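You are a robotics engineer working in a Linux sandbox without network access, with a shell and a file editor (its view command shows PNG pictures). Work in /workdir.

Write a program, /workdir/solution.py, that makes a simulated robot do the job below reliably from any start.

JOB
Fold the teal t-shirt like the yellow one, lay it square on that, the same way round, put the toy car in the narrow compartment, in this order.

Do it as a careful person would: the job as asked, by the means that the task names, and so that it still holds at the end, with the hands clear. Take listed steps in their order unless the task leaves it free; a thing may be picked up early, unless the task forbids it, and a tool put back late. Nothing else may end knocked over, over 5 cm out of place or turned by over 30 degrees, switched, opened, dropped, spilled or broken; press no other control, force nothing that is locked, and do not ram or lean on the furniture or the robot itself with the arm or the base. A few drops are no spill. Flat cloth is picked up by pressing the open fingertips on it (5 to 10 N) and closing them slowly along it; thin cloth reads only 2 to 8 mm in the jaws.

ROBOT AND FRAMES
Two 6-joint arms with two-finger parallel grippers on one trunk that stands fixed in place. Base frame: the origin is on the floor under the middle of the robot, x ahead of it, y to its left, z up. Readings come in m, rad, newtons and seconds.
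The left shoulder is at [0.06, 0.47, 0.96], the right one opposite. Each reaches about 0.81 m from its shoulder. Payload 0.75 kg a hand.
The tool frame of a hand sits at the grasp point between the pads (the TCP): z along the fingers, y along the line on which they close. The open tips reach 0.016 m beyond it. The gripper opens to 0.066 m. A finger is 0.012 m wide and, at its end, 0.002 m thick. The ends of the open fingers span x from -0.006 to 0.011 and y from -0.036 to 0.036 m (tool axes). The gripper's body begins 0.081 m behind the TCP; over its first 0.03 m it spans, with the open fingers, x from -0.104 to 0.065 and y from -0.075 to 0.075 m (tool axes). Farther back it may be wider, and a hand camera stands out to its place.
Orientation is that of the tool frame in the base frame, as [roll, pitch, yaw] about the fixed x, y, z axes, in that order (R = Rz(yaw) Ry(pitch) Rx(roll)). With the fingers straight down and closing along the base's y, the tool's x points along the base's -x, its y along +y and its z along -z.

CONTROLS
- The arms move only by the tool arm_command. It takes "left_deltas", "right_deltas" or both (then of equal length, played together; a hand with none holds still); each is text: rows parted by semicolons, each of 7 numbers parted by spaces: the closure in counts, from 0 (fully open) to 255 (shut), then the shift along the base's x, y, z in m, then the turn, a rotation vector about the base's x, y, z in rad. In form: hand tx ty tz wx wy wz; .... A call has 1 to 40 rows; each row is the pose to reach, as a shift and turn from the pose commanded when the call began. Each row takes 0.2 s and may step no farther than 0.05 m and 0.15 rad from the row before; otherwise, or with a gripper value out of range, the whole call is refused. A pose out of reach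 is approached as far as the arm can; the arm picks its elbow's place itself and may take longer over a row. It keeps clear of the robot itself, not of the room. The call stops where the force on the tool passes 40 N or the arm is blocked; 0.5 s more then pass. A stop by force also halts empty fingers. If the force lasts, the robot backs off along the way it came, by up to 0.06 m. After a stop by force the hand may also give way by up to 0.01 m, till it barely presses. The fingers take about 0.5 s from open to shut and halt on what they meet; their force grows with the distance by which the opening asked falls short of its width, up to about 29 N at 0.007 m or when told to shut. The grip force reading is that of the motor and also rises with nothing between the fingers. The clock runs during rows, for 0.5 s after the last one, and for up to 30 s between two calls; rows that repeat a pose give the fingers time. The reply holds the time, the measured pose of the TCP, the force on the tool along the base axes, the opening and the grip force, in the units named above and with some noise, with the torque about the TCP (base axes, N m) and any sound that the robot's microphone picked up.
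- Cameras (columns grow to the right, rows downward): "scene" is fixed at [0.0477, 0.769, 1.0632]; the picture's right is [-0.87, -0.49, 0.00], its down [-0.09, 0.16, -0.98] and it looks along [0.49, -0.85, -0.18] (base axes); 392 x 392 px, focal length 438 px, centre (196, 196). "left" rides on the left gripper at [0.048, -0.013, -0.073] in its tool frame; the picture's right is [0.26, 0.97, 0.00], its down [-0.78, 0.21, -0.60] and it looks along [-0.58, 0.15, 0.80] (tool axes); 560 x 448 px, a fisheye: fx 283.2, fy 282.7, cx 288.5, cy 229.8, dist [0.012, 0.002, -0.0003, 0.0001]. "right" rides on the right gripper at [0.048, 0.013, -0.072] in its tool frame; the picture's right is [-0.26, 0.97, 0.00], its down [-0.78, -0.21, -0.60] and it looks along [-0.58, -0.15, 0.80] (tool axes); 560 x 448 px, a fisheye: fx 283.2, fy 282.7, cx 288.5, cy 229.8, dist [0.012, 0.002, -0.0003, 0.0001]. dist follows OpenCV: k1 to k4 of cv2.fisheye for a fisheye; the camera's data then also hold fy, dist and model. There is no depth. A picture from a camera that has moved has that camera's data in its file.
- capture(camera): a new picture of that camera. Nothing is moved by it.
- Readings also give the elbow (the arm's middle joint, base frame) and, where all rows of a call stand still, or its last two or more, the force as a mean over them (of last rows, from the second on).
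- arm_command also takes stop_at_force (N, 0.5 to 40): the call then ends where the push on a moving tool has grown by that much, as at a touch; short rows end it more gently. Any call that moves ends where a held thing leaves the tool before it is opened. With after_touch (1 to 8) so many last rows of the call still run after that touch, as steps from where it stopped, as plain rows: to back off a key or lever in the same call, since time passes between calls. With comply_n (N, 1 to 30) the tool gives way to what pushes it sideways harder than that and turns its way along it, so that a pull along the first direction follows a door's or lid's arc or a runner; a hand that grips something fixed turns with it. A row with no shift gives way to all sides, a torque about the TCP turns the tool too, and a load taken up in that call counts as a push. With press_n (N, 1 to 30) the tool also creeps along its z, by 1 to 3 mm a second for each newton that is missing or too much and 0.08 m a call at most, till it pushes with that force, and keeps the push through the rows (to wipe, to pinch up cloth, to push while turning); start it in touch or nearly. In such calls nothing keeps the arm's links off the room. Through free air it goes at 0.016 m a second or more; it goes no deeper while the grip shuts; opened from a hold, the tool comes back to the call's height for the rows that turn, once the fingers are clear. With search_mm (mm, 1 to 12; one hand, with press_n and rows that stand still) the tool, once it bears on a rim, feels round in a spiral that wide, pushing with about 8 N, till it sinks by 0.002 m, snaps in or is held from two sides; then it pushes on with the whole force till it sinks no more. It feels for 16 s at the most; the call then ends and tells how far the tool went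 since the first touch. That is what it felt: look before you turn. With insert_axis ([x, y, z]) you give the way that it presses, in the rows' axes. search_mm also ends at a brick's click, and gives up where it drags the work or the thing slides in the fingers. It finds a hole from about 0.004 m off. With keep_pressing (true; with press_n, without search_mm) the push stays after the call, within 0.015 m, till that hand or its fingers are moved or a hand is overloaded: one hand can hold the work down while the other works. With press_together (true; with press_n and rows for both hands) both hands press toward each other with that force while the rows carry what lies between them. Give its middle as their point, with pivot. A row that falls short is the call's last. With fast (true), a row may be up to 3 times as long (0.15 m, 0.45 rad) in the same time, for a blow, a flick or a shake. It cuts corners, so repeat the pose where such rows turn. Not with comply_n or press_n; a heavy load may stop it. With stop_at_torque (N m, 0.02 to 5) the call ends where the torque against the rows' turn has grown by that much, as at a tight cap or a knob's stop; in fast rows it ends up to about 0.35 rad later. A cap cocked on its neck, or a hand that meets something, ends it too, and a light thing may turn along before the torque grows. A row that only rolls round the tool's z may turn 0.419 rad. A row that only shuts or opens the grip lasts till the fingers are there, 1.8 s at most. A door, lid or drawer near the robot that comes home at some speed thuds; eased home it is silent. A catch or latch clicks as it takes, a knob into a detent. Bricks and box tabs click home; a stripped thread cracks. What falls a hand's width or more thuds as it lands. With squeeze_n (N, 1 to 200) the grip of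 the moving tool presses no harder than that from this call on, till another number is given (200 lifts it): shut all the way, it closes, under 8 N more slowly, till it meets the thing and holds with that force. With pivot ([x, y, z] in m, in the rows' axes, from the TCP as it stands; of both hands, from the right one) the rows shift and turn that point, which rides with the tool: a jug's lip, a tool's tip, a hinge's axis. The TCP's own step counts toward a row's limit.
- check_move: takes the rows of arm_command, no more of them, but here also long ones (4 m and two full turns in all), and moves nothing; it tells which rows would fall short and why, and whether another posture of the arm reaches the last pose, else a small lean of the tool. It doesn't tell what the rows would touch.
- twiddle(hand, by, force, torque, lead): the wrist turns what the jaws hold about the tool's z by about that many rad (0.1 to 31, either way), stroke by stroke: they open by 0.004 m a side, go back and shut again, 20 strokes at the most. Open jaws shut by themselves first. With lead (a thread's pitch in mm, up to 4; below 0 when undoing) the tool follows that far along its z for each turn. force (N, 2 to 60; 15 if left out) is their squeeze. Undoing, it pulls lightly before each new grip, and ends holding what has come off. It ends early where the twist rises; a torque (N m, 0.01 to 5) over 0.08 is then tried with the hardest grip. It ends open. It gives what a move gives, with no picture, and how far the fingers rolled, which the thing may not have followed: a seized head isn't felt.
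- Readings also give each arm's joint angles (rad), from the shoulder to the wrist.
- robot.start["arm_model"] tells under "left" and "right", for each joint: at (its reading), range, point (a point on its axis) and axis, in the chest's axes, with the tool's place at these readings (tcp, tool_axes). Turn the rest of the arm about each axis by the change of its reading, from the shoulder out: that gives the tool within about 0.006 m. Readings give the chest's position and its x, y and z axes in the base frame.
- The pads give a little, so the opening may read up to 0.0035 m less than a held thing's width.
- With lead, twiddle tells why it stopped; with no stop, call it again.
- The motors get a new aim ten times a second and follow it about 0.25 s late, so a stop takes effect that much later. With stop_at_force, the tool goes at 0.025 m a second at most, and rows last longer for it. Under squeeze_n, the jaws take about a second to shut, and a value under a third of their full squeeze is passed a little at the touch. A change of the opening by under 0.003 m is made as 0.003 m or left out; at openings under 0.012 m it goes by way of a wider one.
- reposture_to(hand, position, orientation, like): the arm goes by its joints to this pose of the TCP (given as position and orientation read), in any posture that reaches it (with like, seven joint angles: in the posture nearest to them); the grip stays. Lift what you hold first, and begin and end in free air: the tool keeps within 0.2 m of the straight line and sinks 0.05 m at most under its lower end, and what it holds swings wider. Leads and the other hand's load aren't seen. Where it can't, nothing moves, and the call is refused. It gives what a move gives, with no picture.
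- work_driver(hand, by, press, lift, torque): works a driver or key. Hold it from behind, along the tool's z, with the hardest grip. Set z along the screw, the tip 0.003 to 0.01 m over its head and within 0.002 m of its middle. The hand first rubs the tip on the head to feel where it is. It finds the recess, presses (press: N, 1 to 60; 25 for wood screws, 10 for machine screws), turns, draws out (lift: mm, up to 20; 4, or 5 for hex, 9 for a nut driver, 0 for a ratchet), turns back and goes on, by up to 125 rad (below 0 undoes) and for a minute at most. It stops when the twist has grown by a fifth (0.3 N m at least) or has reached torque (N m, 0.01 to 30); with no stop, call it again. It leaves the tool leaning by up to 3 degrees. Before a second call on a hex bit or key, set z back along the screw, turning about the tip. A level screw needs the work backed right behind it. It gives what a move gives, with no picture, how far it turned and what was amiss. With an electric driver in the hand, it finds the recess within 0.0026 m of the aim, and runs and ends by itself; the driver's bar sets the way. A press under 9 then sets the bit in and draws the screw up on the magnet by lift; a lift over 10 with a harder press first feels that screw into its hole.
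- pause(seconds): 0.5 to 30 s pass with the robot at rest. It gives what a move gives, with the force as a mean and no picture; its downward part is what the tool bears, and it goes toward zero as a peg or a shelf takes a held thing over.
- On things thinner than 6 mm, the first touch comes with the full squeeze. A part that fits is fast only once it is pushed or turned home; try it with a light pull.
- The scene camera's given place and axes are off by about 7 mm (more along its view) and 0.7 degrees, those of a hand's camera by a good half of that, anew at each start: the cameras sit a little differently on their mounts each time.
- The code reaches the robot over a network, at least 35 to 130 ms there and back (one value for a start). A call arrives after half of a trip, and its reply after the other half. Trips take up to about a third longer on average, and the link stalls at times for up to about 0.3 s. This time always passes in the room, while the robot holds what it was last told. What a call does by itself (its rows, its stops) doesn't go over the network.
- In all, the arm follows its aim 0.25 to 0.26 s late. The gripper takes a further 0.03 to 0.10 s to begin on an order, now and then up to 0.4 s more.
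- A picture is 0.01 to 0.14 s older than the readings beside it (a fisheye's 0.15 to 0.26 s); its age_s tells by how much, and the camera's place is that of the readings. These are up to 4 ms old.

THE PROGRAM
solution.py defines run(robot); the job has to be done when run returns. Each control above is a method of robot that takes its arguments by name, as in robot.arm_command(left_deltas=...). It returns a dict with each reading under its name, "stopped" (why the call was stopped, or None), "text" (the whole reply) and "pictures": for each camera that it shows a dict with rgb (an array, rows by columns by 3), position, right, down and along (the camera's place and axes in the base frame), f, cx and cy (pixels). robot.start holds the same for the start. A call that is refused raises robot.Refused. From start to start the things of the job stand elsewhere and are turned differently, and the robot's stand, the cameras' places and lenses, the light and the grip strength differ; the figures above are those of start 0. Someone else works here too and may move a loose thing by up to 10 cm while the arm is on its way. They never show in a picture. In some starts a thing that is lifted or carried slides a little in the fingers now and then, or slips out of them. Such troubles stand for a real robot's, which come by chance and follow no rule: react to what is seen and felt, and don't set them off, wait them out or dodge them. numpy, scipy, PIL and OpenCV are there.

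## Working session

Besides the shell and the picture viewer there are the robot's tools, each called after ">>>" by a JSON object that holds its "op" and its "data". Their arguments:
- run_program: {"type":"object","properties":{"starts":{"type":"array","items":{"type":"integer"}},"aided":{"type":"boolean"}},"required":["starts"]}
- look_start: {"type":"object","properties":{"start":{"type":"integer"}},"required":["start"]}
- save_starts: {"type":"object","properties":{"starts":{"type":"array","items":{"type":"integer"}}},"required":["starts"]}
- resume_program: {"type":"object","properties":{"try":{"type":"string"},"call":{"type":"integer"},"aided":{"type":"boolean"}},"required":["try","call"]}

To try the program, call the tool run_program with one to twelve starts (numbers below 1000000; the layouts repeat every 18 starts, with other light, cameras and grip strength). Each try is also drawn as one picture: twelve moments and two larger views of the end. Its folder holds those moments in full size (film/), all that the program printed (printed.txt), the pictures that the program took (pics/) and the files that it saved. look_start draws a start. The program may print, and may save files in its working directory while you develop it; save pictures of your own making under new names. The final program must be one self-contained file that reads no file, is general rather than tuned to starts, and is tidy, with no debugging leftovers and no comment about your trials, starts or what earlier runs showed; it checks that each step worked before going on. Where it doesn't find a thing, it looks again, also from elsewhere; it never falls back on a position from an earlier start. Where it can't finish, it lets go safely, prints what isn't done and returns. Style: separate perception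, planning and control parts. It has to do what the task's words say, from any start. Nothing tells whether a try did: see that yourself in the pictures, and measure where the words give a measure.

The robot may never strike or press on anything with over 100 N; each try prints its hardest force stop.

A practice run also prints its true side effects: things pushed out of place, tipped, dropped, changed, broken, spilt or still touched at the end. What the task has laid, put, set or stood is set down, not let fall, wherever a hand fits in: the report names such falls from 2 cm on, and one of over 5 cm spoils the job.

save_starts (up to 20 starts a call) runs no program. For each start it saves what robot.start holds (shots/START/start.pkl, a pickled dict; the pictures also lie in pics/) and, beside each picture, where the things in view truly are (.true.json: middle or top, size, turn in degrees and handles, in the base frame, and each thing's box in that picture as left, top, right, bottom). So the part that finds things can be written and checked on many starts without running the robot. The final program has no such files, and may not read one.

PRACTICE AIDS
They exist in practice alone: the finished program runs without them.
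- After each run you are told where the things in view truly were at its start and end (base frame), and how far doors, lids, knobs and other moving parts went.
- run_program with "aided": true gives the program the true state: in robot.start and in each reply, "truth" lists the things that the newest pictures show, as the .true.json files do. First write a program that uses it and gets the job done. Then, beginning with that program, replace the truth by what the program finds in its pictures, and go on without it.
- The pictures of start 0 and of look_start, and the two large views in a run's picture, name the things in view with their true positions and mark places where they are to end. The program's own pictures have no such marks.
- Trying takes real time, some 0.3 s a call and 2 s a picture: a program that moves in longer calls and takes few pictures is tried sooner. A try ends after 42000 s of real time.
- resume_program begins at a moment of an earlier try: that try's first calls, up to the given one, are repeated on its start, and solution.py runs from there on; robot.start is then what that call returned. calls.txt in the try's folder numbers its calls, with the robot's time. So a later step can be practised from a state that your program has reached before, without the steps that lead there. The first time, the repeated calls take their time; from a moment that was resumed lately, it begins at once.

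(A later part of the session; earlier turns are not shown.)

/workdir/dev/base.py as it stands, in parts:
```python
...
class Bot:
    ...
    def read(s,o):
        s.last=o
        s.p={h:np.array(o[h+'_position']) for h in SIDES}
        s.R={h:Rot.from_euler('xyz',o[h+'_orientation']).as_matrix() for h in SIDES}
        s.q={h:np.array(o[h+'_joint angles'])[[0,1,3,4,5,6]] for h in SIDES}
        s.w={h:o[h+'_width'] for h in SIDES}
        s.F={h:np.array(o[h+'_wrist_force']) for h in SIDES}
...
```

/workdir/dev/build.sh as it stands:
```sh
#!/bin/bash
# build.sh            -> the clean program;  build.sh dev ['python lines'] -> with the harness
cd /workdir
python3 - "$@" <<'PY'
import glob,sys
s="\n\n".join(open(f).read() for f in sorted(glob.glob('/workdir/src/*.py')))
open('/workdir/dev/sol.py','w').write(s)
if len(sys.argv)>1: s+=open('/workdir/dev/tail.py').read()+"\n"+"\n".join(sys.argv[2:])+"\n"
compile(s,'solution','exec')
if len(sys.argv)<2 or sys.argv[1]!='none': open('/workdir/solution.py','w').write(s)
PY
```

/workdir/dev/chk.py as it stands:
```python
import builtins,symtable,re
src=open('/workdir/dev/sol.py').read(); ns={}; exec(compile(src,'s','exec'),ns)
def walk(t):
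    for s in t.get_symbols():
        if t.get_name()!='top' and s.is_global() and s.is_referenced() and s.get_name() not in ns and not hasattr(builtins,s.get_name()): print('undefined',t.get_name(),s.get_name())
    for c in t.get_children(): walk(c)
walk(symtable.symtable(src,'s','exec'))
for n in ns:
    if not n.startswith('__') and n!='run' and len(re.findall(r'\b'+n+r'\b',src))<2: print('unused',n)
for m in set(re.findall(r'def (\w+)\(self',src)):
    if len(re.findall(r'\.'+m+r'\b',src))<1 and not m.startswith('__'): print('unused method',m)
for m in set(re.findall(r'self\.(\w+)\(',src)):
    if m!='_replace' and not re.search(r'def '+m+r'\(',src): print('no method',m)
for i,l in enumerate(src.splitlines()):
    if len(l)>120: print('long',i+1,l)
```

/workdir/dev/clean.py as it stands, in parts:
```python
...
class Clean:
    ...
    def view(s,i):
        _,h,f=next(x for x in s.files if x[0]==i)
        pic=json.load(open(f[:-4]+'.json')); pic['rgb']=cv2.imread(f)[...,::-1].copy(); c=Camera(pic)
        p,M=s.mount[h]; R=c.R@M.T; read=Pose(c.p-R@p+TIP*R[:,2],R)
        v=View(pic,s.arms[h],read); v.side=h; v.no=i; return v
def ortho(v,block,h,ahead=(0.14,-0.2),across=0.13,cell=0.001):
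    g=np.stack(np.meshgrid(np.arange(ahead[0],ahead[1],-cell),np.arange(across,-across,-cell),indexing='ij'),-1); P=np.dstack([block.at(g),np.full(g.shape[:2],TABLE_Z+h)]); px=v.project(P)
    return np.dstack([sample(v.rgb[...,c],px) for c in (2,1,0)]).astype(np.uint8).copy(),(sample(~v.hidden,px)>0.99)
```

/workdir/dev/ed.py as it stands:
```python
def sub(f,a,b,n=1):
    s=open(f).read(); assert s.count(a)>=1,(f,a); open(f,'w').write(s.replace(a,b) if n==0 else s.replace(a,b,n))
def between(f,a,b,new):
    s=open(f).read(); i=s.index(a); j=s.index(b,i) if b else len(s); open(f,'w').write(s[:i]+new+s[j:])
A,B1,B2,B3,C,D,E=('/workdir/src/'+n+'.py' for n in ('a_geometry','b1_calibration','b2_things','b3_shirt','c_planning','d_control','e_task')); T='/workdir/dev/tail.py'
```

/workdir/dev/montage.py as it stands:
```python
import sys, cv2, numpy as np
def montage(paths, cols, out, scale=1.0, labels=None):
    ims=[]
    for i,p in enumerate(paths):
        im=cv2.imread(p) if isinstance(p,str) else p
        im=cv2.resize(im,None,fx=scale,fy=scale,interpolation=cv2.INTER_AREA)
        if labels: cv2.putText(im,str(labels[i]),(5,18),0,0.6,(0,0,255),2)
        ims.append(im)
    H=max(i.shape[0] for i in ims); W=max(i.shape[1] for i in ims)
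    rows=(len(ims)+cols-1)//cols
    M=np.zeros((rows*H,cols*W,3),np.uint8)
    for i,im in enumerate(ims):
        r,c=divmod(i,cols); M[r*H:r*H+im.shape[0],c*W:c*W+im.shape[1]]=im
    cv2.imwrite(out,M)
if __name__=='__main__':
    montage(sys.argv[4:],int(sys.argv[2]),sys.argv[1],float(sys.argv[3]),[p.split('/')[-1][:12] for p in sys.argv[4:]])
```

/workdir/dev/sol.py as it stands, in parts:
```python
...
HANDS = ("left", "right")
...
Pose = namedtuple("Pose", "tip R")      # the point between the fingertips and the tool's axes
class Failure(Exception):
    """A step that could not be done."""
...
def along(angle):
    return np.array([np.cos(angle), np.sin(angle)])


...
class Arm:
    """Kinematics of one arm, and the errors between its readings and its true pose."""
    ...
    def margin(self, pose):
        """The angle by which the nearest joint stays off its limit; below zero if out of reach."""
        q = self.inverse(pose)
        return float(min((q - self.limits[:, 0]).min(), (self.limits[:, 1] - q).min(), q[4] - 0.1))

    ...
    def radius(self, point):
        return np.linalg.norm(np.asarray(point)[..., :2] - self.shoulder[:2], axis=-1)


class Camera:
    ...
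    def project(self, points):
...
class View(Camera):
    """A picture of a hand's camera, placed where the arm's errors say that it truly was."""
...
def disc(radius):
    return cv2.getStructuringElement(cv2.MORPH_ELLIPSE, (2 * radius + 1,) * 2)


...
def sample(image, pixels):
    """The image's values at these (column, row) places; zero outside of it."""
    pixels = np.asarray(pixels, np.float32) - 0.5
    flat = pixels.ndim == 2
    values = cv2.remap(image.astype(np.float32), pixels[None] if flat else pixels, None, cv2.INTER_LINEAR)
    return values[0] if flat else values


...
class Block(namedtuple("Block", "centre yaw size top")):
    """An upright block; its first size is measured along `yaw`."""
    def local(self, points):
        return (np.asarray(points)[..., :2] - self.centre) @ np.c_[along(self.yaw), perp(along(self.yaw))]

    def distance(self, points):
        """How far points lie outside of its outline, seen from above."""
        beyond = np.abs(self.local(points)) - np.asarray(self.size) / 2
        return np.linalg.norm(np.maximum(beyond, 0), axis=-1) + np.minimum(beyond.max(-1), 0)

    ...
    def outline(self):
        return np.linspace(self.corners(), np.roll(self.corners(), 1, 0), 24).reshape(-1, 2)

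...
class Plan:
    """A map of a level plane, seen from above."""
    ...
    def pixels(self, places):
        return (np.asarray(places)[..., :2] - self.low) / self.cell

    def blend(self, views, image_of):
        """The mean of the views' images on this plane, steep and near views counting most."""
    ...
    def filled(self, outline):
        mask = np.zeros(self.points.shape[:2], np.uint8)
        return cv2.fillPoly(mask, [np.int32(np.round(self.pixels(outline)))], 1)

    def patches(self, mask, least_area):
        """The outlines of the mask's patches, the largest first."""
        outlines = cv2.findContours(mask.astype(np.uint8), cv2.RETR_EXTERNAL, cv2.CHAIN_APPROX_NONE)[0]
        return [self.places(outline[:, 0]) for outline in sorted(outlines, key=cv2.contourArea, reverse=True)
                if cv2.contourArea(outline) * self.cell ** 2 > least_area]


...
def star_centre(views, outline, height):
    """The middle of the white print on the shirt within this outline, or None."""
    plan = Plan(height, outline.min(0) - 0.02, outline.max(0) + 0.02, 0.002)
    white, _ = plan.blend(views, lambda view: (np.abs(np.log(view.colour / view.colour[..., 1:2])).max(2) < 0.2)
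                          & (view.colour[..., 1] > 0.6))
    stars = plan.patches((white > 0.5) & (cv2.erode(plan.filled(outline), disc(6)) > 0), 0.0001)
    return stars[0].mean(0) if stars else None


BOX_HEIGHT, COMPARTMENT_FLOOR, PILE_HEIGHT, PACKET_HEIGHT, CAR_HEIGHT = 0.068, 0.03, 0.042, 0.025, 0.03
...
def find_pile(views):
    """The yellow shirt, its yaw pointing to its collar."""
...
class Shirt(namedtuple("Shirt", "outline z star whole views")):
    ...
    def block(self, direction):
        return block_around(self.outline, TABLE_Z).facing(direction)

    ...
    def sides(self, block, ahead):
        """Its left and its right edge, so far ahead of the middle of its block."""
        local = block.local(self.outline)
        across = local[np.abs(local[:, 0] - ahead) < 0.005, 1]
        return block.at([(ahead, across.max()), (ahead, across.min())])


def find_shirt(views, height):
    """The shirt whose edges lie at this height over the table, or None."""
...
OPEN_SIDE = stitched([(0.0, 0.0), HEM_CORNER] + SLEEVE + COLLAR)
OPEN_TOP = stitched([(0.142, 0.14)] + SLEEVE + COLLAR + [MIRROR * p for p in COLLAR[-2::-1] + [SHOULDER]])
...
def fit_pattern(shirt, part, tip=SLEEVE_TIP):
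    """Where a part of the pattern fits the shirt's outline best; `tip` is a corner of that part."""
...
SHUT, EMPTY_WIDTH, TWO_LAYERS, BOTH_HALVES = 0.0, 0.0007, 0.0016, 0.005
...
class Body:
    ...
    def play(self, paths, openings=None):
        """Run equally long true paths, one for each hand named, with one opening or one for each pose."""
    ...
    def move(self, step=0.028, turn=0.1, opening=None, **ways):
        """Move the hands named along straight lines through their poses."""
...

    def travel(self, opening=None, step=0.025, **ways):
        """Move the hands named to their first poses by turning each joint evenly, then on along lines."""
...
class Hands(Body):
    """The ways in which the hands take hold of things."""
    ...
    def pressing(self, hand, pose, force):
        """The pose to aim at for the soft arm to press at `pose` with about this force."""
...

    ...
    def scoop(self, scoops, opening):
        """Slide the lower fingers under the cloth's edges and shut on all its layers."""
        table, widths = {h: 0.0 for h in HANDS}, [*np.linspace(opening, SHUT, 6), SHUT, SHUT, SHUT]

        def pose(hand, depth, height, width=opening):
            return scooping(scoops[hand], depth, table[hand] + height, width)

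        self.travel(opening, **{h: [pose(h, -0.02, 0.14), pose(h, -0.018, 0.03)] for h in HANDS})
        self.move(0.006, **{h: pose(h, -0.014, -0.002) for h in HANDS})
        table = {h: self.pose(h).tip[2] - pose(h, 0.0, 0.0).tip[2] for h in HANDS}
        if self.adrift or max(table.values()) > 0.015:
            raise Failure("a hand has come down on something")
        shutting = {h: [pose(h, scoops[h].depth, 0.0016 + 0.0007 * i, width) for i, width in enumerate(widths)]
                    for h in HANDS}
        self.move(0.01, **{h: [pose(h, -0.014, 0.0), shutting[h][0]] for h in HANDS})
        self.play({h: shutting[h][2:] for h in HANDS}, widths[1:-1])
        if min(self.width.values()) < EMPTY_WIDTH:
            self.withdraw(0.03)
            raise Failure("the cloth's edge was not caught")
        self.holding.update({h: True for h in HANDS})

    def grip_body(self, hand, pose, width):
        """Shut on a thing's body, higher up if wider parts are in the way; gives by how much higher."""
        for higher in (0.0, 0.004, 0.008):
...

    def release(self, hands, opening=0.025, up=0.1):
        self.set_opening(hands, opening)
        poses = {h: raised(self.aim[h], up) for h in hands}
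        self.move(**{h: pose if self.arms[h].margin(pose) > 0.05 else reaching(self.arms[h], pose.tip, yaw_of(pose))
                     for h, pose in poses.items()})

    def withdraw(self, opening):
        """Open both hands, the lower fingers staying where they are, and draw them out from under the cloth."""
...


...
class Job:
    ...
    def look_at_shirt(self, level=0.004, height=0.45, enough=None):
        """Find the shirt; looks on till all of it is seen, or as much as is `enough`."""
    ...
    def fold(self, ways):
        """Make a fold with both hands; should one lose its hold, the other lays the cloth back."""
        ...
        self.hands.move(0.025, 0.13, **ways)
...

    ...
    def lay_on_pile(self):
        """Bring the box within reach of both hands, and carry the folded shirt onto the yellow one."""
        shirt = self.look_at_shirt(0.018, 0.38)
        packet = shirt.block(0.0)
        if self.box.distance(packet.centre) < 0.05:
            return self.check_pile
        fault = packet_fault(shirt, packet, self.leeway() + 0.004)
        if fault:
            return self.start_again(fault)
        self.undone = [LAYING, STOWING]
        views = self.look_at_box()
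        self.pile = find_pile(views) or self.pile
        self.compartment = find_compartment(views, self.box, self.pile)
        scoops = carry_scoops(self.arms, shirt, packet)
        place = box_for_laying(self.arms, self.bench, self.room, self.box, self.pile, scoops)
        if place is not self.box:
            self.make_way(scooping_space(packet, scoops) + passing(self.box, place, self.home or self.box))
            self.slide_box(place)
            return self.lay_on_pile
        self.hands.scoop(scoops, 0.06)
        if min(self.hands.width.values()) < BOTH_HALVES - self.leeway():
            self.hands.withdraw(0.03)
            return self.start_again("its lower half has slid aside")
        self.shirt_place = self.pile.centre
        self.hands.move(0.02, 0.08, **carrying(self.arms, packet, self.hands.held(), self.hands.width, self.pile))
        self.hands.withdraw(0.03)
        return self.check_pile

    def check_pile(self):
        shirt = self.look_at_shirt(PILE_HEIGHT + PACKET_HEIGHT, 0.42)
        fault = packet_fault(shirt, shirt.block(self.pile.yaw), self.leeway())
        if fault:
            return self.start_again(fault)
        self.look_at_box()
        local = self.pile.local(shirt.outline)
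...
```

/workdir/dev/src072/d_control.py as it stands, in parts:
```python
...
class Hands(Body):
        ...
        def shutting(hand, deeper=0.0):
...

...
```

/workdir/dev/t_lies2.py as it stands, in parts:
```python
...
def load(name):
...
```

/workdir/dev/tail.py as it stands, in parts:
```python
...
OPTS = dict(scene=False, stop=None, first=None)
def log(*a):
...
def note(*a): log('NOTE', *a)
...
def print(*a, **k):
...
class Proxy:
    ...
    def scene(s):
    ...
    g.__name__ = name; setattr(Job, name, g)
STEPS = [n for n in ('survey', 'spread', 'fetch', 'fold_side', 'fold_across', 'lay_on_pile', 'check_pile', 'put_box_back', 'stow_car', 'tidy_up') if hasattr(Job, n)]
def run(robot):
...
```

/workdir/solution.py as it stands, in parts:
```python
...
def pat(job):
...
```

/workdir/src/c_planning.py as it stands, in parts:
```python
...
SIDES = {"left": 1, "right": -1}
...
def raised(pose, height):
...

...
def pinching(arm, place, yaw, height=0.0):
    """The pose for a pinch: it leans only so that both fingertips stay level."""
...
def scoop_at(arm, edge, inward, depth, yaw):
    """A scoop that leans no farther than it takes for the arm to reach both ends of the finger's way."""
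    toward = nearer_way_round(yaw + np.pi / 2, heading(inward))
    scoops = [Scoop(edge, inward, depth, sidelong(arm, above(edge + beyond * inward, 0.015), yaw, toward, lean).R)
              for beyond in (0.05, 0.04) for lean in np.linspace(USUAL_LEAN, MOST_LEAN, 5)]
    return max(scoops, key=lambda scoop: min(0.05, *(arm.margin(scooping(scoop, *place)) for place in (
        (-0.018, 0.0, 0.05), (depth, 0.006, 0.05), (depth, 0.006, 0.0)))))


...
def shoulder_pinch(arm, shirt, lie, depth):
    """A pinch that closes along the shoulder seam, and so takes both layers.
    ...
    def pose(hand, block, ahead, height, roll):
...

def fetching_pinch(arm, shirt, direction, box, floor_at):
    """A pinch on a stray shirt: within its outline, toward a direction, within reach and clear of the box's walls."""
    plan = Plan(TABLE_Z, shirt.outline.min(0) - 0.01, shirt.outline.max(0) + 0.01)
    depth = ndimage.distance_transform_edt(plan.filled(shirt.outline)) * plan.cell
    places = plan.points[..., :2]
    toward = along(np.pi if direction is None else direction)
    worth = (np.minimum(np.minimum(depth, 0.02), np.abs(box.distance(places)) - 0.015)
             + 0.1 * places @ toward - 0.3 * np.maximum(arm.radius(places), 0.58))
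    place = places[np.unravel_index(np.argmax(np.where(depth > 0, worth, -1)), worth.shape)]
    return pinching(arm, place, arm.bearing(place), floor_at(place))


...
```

```bash
cd /workdir/dev; python3 - <<'E'
from ed import *
sub(C,"for beyond in (0.05, 0.04) for","for beyond in (0.05, 0.035) for")
sub(D,'''        self.move(0.01, **{h: [pose(h, -0.014, 0.0), shutting[h][0]] for h in HANDS})
        self.play({h: shutting[h][2:] for h in HANDS}, widths[1:-1])
        if min(self.width.values()) < EMPTY_WIDTH:
            self.withdraw(0.03)
            raise Failure("the cloth's edge was not caught")
''','''        try:
            self.move(0.01, **{h: [pose(h, -0.014, 0.0), shutting[h][0]] for h in HANDS})
            self.play({h: shutting[h][2:] for h in HANDS}, widths[1:-1])
            if min(self.width.values()) < EMPTY_WIDTH:
                raise Failure("the cloth's edge was not caught")
        except Failure:
            self.withdraw(max(0.03, *self.width.values()))
            raise
''')
sub(D,'''    def release(self, hands''','''    def pat(self, hand, poses):
        """Press the open fingertips lightly on the cloth at each of these poses."""
        way = [step for pose in poses for step in (raised(pose, 0.07), self.pressing(hand, pose, 4), raised(pose, 0.07))]
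        self.travel(0.05, 0.018, **{hand: [raised(poses[0], 0.1)] + way})

    def release(self, hands''')
sub(C,'''def fetching_pinch(''','''def pats(arm, shirt, packet):
    """Poses on the laid shirt's sides, which stand up in loops near its fold."""
    places = [edge + 0.027 * along(packet.yaw - side * np.pi / 2) for ahead in (0.035, 0.085)
              for edge, side in zip(shirt.sides(packet, ahead - packet.size[0] / 2), SIDES.values())]
    return [pinching(arm, place, packet.yaw + np.pi / 2, PILE_HEIGHT + 0.01) for place in places]


def fetching_pinch(''')
sub(E,'''        self.hands.withdraw(0.03)
        return self.check_pile

''','''        self.hands.withdraw(0.03)
        return self.smooth

    def smooth(self):
        """Pat the laid shirt flat, where the fingers clear the box's walls."""
        shirt = self.look_at_shirt(PILE_HEIGHT + PACKET_HEIGHT, 0.42)
        poses = [pose for pose in pats(self.arms["right"], shirt, shirt.block(self.pile.yaw))
                 if np.abs(self.pile.local(pose.tip)).max() < 0.085]
        if poses:
            self.hands.pat("right", poses)
        return self.check_pile

''')
sub(E,'''        if self.box.distance(packet.centre) < 0.05:
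            return self.check_pile''','''        if self.box.distance(packet.centre) < 0.05:
            return self.smooth''')
sub(T,"'lay_on_pile', 'check_pile'","'lay_on_pile', 'smooth', 'check_pile'")
E
ls lies | head -50 | tr '\n' ' '; cat t_lies.py
```

```text
055_start58_0.pkl 055_start58_1.pkl 055_start58_2.pkl 055_start58_3.pkl 056_start72_0.pkl 056_start73_0.pkl 056_start74_0.pkl 056_start76_0.pkl 056_start77_0.pkl 056_start78_0.pkl 056_start79_0.pkl 056_start80_0.pkl 056_start81_0.pkl 056_start83_0.pkl 056_start85_0.pkl 056_start86_0.pkl 058_start78_0.pkl 059_start87_0.pkl 059_start88_0.pkl 059_start89_0.pkl 059_start90_0.pkl 059_start91_0.pkl 059_start92_0.pkl 059_start93_0.pkl 059_start94_0.pkl 059_start95_0.pkl 059_start96_0.pkl 059_start97_0.pkl 059_start98_0.pkl 060_start100_0.pkl 060_start101_0.pkl 060_start102_0.pkl 060_start103_0.pkl 060_start104_0.pkl 060_start105_0.pkl 060_start106_0.pkl 060_start106_1.pkl 060_start107_0.pkl 060_start108_0.pkl 060_start109_0.pkl 060_start110_0.pkl 060_start99_0.pkl """python3 t_lies.py RUN_startS ... : condense each spread step's look into dev/lies/RUN.pkl (two shots a step)"""
from h import *
import re, tv
os.makedirs('lies', exist_ok=True)
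for run in sys.argv[1:]:
  for p in sorted(glob.glob(f'/workdir/runs/{run}*')):
    name=os.path.basename(p); L=open(p+'/log.txt').read().split('NOTE STEP '); S=pickle.load(open(p+'/log.pkl','rb')); snap=pickle.load(open(p+'/snaps.pkl','rb'))[-1]; out=[]
    for part in L[1:]:
        if not part.startswith('spread'): continue
        m=[x for x in re.finditer(r'find_shirt n=(\d+) shot=(\d+)',part.split('corner_to_lift')[0])]
        if not m: continue
        last=int(m[-1][2]); first=last-int(m[-1][1])+1
        shut=[(x[1],eval(x[2])) for x in re.finditer(r"SHUT \{'(\w+)': (\(.*\))\}",part)]
        ends=re.findall(r'hanging_ends \((.*), array',part); hang=re.findall(r'shot \d+ right (\[\[.*\]\]) (\[.*\])',part)
        out.append(dict(ids=(first,last),shots=[S[i] for i in range(first,min(first+2,last+1))],shut=shut,ends=[eval(e) for e in ends],hang=[eval(a)+[eval(b)] for a,b in hang],msg=re.findall(r'PRINT (.*)',part)))
    for k in range(0,len(out),16): pickle.dump((snap,out[k:k+16]),open(f'lies/{name}_{k//16}.pkl','wb'))
    print(name,len(out))
```

```bash
cd /workdir/dev; cat > t_cls.py <<'E'
import glob,re,sys,numpy as np,collections
R=[]
for d in sum((sorted(glob.glob('/workdir/runs/'+p+'*')) for p in sys.argv[1].split(',')),[]):
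    try: txt=open(d+'/log.txt').read()
    except: continue
    P=txt.split('NOTE STEP '); n=0; near=re.search(r'calibrate \[(\S+)',txt); near=float(near[1]) if near else 0
    seq=[]
    for k,part in enumerate(P):
        if not part.startswith('spread') or 'hanging_ends' not in part: continue
        n+=1
        hang=re.findall(r'shot \d+ right (\[\[.*\]\]) (\[.*\])',part.split('hanging_ends')[-2]); holder=re.findall(r'hanging_ends .*array\((\[.*\])\)',part)
        if not hang: continue
        H=np.array(eval(hang[-1][0])+[eval(hang[-1][1])]); holder=np.array(eval(holder[-1])); dl=np.linalg.norm(H-holder,axis=1)
        r=[eval(x[1]) for x in re.finditer(r"SHUT \{'right': (\(.*\))\}",part)]; r=[x for x in r if x[0]>0.0007]
        left='S' if dl[2:4].min()<0.10 else 'H' if dl[:2].min()<0.07 else 'N' if dl[4]<0.15 else 'o'
        right='-'
        if r: dr=np.linalg.norm(H-r[-1][1],axis=1); right='H' if dr.argmin()<2 and dr.min()<0.05 else 'S' if dr[2:4].min()<0.1 else 'o'
        nxt=P[k+1].split()[0] if k+1<len(P) else 'end'
        j=k+1
        while j<len(P) and P[j].startswith('fold_side'): j+=1
        after=P[j].split()[0] if j<len(P) else 'end'
        sl='sl' if re.search(r'open_sleeves \[a',part) else ''
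        star='*' if re.search(r'star=\[',part.split('hanging_ends')[-1]) else ''
        ok=nxt=='fold_side'
        seq.append(f"{sl}{left}{dl[2:4].min()*100:.0f}{right}{star}({(H[2:4,2].min()-H[:2,2].min())*100:.0f})"+(f'=OK{j-k-1}{after[:6]}' if ok else ''))
        if n>1: R.append((left+right,ok,after if ok else '',sl))
    if len(seq)>1: print(d[-12:],near,' '.join(seq))
C=collections.Counter((r[0],r[1]) for r in R)
for c in sorted({r[0] for r in R}): print(c,C[c,True],C[c,False])
print(collections.Counter(r[2] for r in R), collections.Counter((r[0],r[1]) for r in R if r[3]))
E
python3 t_cls.py 056_,058_,059_,060_,061_,062_,071_
```

```text
/056_start72 0.3333 N17-(17) S8S(-7) H32S*(-22) slS1-(2) N13-(1) S9S(-3) S1S(-1) H25o(-19) H30S(-20) slS2H(1) S3H(-0)
/056_start73 0.3336 S1H(2) H29S(-19) slS2-(3) H30-(-18) N20o(13) N18o(13) N19o(15) slN16o(8) H31S(-20) slS3H(2) S3-(0)
/056_start74 0.2832 S1H(2) S0H*(2)=OK1end
/056_start76 0.3369 S1H*(2) S3S(-1) H31S(-19) slS2H(3) H31-(-19) slH29S(-20) slS2H(3) S2S(3) H31-(-20) S0-(0)
/056_start77 0.2359 S1H*(2) S8o(10) S1S(1) H31S(-18) slS3-(2) H19S(-12) S1-(1) S1H*(2)=OK1end
/056_start78 0.2361 S1H*(2)=OK2spread N17H(15) slS3H(3) slS2H(3) S0-(1) N18H*(20) S1H(2) S1-(2) S6S(-2) H31-(-20)
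/056_start79 0.283 S1H*(1)=OK2spread slS3H(-4)=OK1spread N12H(10) S1H(3) H28-(-20) slS2S(-1) H30S(-18) S4H(6) slS2-(3)
/056_start80 0.3352 S1H*(2)=OK1fold_a o15S(-9) H29S*(-21) S3-(-1) S5S(-3) H29S(-19) S1S(-18) S2-(3)
/056_start81 0.2861 S1H*(2)=OK1fold_a H31S(-20)
/056_start83 0.3818 S1H*(2)=OK1fold_a S1H(5) H31S(-18) S2S(2)
/056_start85 0.3319 S1H*(2)=OK1fold_a H31S(-21) slS2-(1) S1-(2) H33-(-21) N11-(16) S3H(4) H30-(-19)
/056_start86 0.2329 S2H*(2)=OK1fold_a H24S(-15) slH25S(-17) slo22S(-16) S2H(3) slS3H(2) slS3-(1)
/058_start78 0 slS4H(4) H32S*(-21) slS4H*(4)=OK1fold_a
/059_start87 0.236 S8-(11) slS2H(19) N11H(12)=OK1spread slN16H(14) S3H(1)=OK1fold_a S5-(0) S5S(1) H30S*(-19) slS5H*(4)=OK1spread slS4H(5)=OK1spread S1H(3)=OK1spread
/059_start88 0.2347 S1H(2) S1H(2)=OK1spread slS4H(7)=OK1spread S6H(9) H29S*(-21) slS4H*(3)=OK1fold_a N16H(14) o11S(-2) H31S*(-21) slS4H(3)=OK1spread N14H(11) S2S(1)=OK1fold_a
/059_start89 0.2864 S1H(1) H28S(-21) slN15H*(17) S1H(1)=OK1spread slS4H(4)=OK1spread slS8H(7) N16H(16)=OK1spread S1H(3)=OK1fold_a
/059_start90 0.3333 S1H*(2) slH25S(-15) slo24S(-11) S1S(-29) S1H*(2)=OK1fold_a S10H*(13) S1H(2)=OK1fold_a N15H(13)
/059_start91 0.3332 S1H*(2) S3S(-2) H31S(-19)
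/059_start92 0.2835 S1H*(2)=OK2spread slS4H(5)=OK1spread S4H(7)=OK1spread slN14H(13) H30S(-20) H25S(-21) N18-(12) N14-(2) S5H(5)=OK1spread H18S(-12) slS4H(5)=OK1spread S1H(3)=OK1spread slS4H(6)=OK1spread
/059_start94 0.336 S1H*(2)=OK1fold_a H32S(-23) o16S*(-4) H31S*(-20) S1H(5)=OK1spread S5H(7) H30S*(-21) slS7H(3)=OK1spread S4H(6)=OK1spread S4H(8) slS9H(7)
/059_start96 0.2326 S1H*(2)=OK1fold_a S2H*(3)=OK1fold_a
/059_start97 0.2817 S1H*(2) H29S(-18) slS5H(5)=OK1spread S2H(2)=OK1spread slS5H(7)=OK1spread slN16H(14) slo30S(-22) slN16H(17) slH25S*(-20) slS4H(23) H28S*(-17) slo24S(-13) H21S(-14)
/059_start98 0.3354 S1H(2) S4-(-1) N18H(16) S1H(1)=OK1spread slS4H(5)=OK1spread slN11H(6) H31S(-19) slS3H(4)=OK2fold_a
060_start100 0.3336 S1H(2) S1S*(2) S1H*(3)=OK1end
060_start101 0.3816 S1H(2) S1H(3) S2S(-18) S5S(0) S1S(-17) S1H(3) H26S*(-20) slS3H*(2)=OK1end
060_start102 0.2316 S1H*(2) H30S(-20) S5S(-1) S1S(3)=OK2end
060_start103 0.3314 S1H*(2) N11H(11) H27S(-18) slS3H*(4) H26S(-17) slS2H(4)=OK6spread H28S(-20) S2H*(4)=OK1end
060_start104 0.2317 S2H*(1)=OK2fold_a o20S(-9) S2S(-1) S1H*(1)=OK1fold_a
060_start105 0.2364 S1H*(2) N10H(8) H28S(-20) N16H(13) H28S(-18) S1H(1) S1S(1) S1H(3)=OK2end
060_start107 0.2804 S1H*(2) S6S(-2) S2S(-2) S7S(-0) S4S(-1) S1H*(2)=OK1end
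060_start108 0.3331 S1H*(2)=OK1fold_a S5o(-4) S6-(3) H21S*(-18) S1H(2)=OK1spread S1S(1) S1H*(2)=OK1fold_a
060_start109 0.3342 S1H*(2) H27S(-19) N16H*(14) H28S(-19) slS3H*(1)=OK1end
060_start110 0.2836 S1H(2) H29S(-23) N17H(18) H30S(-22) N17o(20) o30S(-21) N15o*(14)=OK1spread o28S(-18) N13o(21) H29S(-25) slS3S(-9) S1S(1)
/060_start99 0.2855 H30S(-24) slS3H(5)=OK2end
062_start132 0.2311 S1S*(2) H29S(-18) S3-(-9) S1H*(0)=OK1fold_a
062_start133 0.2814 S1H*(2)=OK1fold_a H28S(-19) S2H(2) S1S(-23) S1S(1) S2H(2)=OK2fold_a
071_start138 0.2314 S1S*(2)=OK1fold_a N12H(13) o32S(-25) S1H(3)=OK1spread H28S(-19)
071_start140 0.229 S1H*(2)=OK1fold_a N15o(14)=OK2fold_a N15H(12)
H- 0 7
HS 0 50
Ho 0 1
N- 0 4
NH 2 20
No 2 6
S- 0 18
SH 47 27
SS 2 30
So 0 2
oS 0 11
Counter({'': 176, 'spread': 29, 'fold_across': 14, 'end': 10}) Counter({('SH', True): 20, ('SH', False): 12, ('S-', False): 6, ('NH', False): 6, ('HS', False): 4, ('oS', False): 4, ('SS', False): 2, ('No', False): 1})
```

```bash
cd /workdir/dev; cat > t_x.py <<'E'
from clean import *
c=Clean('073_start209'); ims=[];lab=[]
for i in (71,87,805,818,836,855,1330,1342):
    v=c.view(i); im=ortho(v,Block(np.array([0.5,0.17]),0,0,0),0.004,(0.3,-0.2),0.29,0.0015)[0]
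    sh=find_shirt([v],0.004); lie=fit_pattern(sh,OPEN_TOP if i in (71,805,1330) else OPEN_SIDE); P=shoulder_pinch(c.arms['left'],sh,lie,0.012)
    print(i,P.tip,round(c.arms['left'].radius(P.tip),3),round(np.degrees(np.arccos(-P.R[2,2]))),round(c.arms['left'].margin(P),2))
    cv2.circle(im,(int((0.46-P.tip[1])/0.0015),int((0.8-P.tip[0])/0.0015)),4,(0,0,255),1); ims.append(im); lab.append(i)
montage(ims,4,'t.png',1,lab)
for ids in ((477,480),(506,509),(477,),(480,)):
    V=[c.view(i) for i in ids]; sh=find_shirt(V,0.004); outline=sh.outline
    plan = Plan(sh.z, outline.min(0) - 0.02, outline.max(0) + 0.02, 0.002)
    white, _ = plan.blend(V, lambda view: (np.abs(np.log(view.colour / view.colour[..., 1:2])).max(2) < 0.2) & (view.colour[..., 1] > 0.6))
    m=(white > 0.5) & (cv2.erode(plan.filled(outline), disc(6)) > 0); print(ids,m.sum()*4,[cv2.contourArea(np.float32(p))*1e6 for p in plan.patches(m,0)])
E
python3 t_x.py
```

```text
71 [0.6021 0.2191 0.7408] 0.597 8 0.16
87 [0.5885 0.2813 0.74  ] 0.561 0 0.22
805 [0.6118 0.1864 0.7417] 0.62 16 0.16
818 [0.5449 0.2763 0.74  ] 0.522 0 0.37
836 [0.5465 0.2742 0.74  ] 0.524 0 0.36
855 [0.5941 0.2393 0.7415] 0.582 14 0.16
1330 [0.6041 0.1838 0.7415] 0.615 14 0.18
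1342 [0.5507 0.25   0.74  ] 0.538 0 0.31
(477, 480) 116 [80.00002622621238]
(506, 509) 120 [82.0002429482436]
(477,) 116 [80.00019013865156]
(480,) 112 [75.99999511231914]
```

View /workdir/dev/t.png

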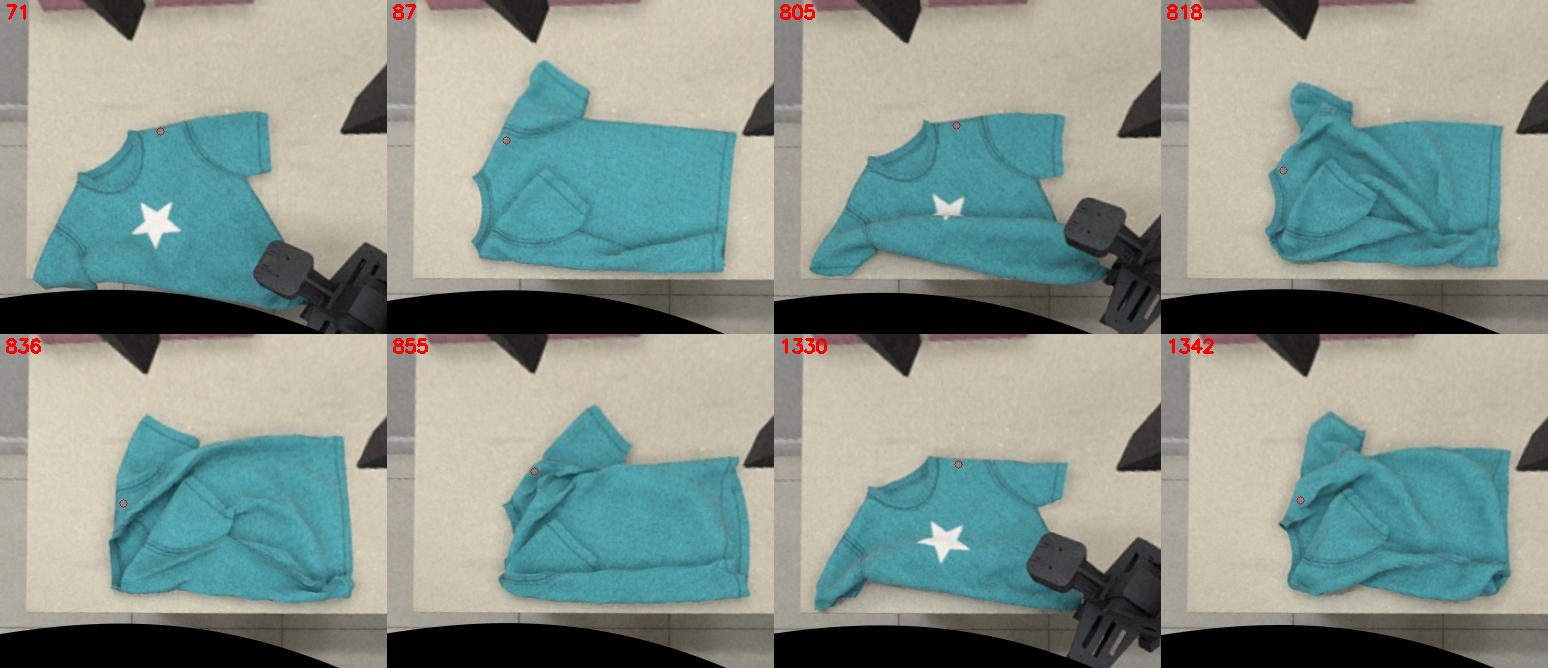

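```bash
cd /workdir/dev; cat > t_x.py <<'E'
from h import *
ims=[];lab=[]; N=0
for d_ in sum((sorted(glob.glob('/workdir/runs/'+p+'*')) for p in sys.argv[1].split(',')),[]):
    if not os.path.exists(d_+'/log.pkl'): continue
    S=pickle.load(open(d_+'/log.pkl','rb')); snap=pickle.load(open(d_+'/snaps.pkl','rb'))[-1]
    arms={h:Arm(snap['model'][h],np.array(snap['chest'])) for h in HANDS}
    for h in HANDS: arms[h].errors=snap['errors'][h]
    P=open(d_+'/log.txt').read().split('NOTE STEP ')
    for k,part in enumerate(P):
        if not (part.startswith('fold_side') or part.startswith('spread') and k+1<len(P) and P[k+1].startswith('fold_side')): continue
        m=list(re.finditer(r'find_shirt n=(\d+) shot=(\d+).*star=(\S+)',part))
        if not m or m[-1][3]!='None': continue
        n,last=int(m[-1][1]),int(m[-1][2])
        if last>=len(S): continue
        V=[View(S[i]['pic'],arms[S[i]['side']],Pose(*S[i]['read'][S[i]['side']])) for i in range(last-n+1,last+1)]
        sh=find_shirt(V,0.004); outline=sh.outline; N+=1
        plan = Plan(sh.z, outline.min(0) - 0.02, outline.max(0) + 0.02, 0.002)
        white, _ = plan.blend(V, lambda view: (np.abs(np.log(view.colour / view.colour[..., 1:2])).max(2) < 0.2) & (view.colour[..., 1] > 0.6))
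        p=plan.patches((white > 0.5) & (cv2.erode(plan.filled(outline), disc(6)) > 0),0)
        if p:
            a=cv2.contourArea(np.float32(p[0]))*1e6; px=V[0].project(plan.points); im=np.dstack([sample(V[0].rgb[...,c],px) for c in (2,1,0)]).astype(np.uint8).copy()
            cv2.circle(im,tuple(plan.pixels(p[0].mean(0)).astype(int).tolist()),12,(0,0,255),1); ims.append(im); lab.append(f'{d_[-3:]} {a:.0f}')
print(N,lab)
if ims: montage(ims,8,'t.png',1,lab)
E
time python3 t_x.py 056_,059_,060_,061_,062_,071_,072_
```

```text
153 ['t88 154', 't89 54', 't89 6', 't89 162', 't90 156', 't92 396', 't98 46', '103 8', '103 78']
real	1m0.106s
user	0m47.477s
sys	0m4.209s
```

View /workdir/dev/t.png

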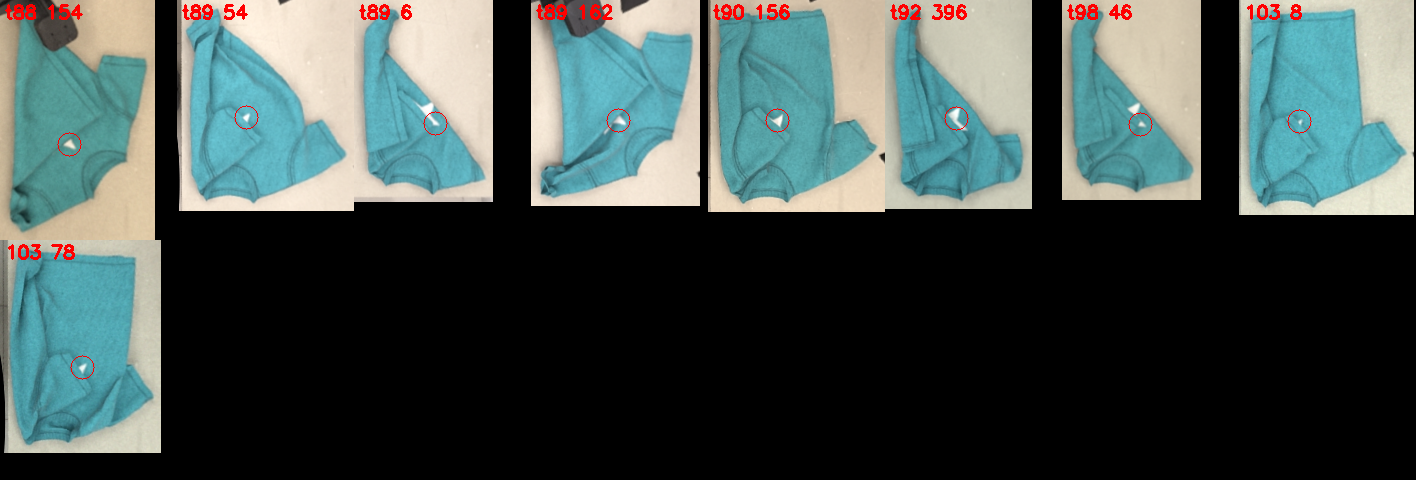

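```bash
cd /workdir/dev; stat -c '%y %n' ../runs/073_start209/pics/005_left.png ../runs/073_start209/pics/298_left.png ../runs/073_start209/pics/1345_left.png ../runs/073_start200/pics/268_right.png src073/e_task.py; python3 - <<'E'
from ed import *
sub(B2,"disc(6)) > 0), 0.0001)","disc(6)) > 0), 0.000005)")
E
./build.sh dev "
OPTS['stop']=lambda name,hist: time.time()-_T0>(4200 if name=='spread' else 5400)
_pat=Hands.pat
def _seen_pat(b,hand,poses):
    b.robot.scene(); note('PATS',[_JOB[0].pile.local(p.tip).round(3).tolist() for p in poses])
    for part in (poses[:2],poses[2:]):
        if part: _pat(b,hand,part); b.robot.scene()
Hands.pat=_seen_pat
"; python3 chk.py; cat > t_x.py <<'E'
from clean import *
for n,ids in ((209,(216,219)),):
    c=Clean(f'073_start{n}'); pile=find_pile([c.view(i) for i in (200,203)]); sh=find_shirt([c.view(i) for i in ids],0.067)
    for p in pats(c.arms['right'],sh,sh.block(pile.yaw)): print(pile.local(p.tip),p.tip[2],c.arms['right'].margin(p))
E
python3 t_x.py
```

```text
1970-01-01 00:00:00.000000000 +0000 ../runs/073_start209/pics/005_left.png
1970-01-01 00:00:00.000000000 +0000 ../runs/073_start209/pics/298_left.png
1970-01-01 00:00:00.000000000 +0000 ../runs/073_start209/pics/1345_left.png
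1970-01-01 00:00:00.000000000 +0000 ../runs/073_start200/pics/268_right.png
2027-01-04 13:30:56.360009344 +0000 src073/e_task.py
long 1562         way = [step for pose in poses for step in (raised(pose, 0.07), self.pressing(hand, pose, 4), raised(pose, 0.07))]
[-0.0485  0.0533] 0.792 0.6617787421666264
[-0.042  -0.0581] 0.792 0.7274612421847427
[0.0012 0.0595] 0.792 0.5231423441552581
[ 0.008 -0.057] 0.792 0.594223619528548
```

```bash
cd /workdir/dev; python3 - <<'E'
from ed import *
sub(D,'''        way = [step for pose in poses for step in (raised(pose, 0.07), self.pressing(hand, pose, 4), raised(pose, 0.07))]
        self.travel(0.05, 0.018, **{hand: [raised(poses[0], 0.1)] + way})
''','''        way = [raised(poses[0], 0.1)]
        for pose in poses:
            way += [raised(pose, 0.07), self.pressing(hand, pose, 4), raised(pose, 0.07)]
        self.travel(0.05, 0.018, **{hand: way})
''')
E
cat > b77.sh <<'E'
./build.sh dev "
OPTS['stop']=lambda name,hist: time.time()-_T0>(3000 if name=='spread' else 4800)
_pat=Hands.pat
def _seen_pat(b,hand,poses):
    b.robot.scene(); note('PATS',[_JOB[0].pile.local(p.tip).round(3).tolist() for p in poses])
    for part in (poses[:2],poses[2:]):
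        if part: _pat(b,hand,part); b.robot.scene()
Hands.pat=_seen_pat
"
E
sh b77.sh; python3 chk.py
```

```text
(no output)
```

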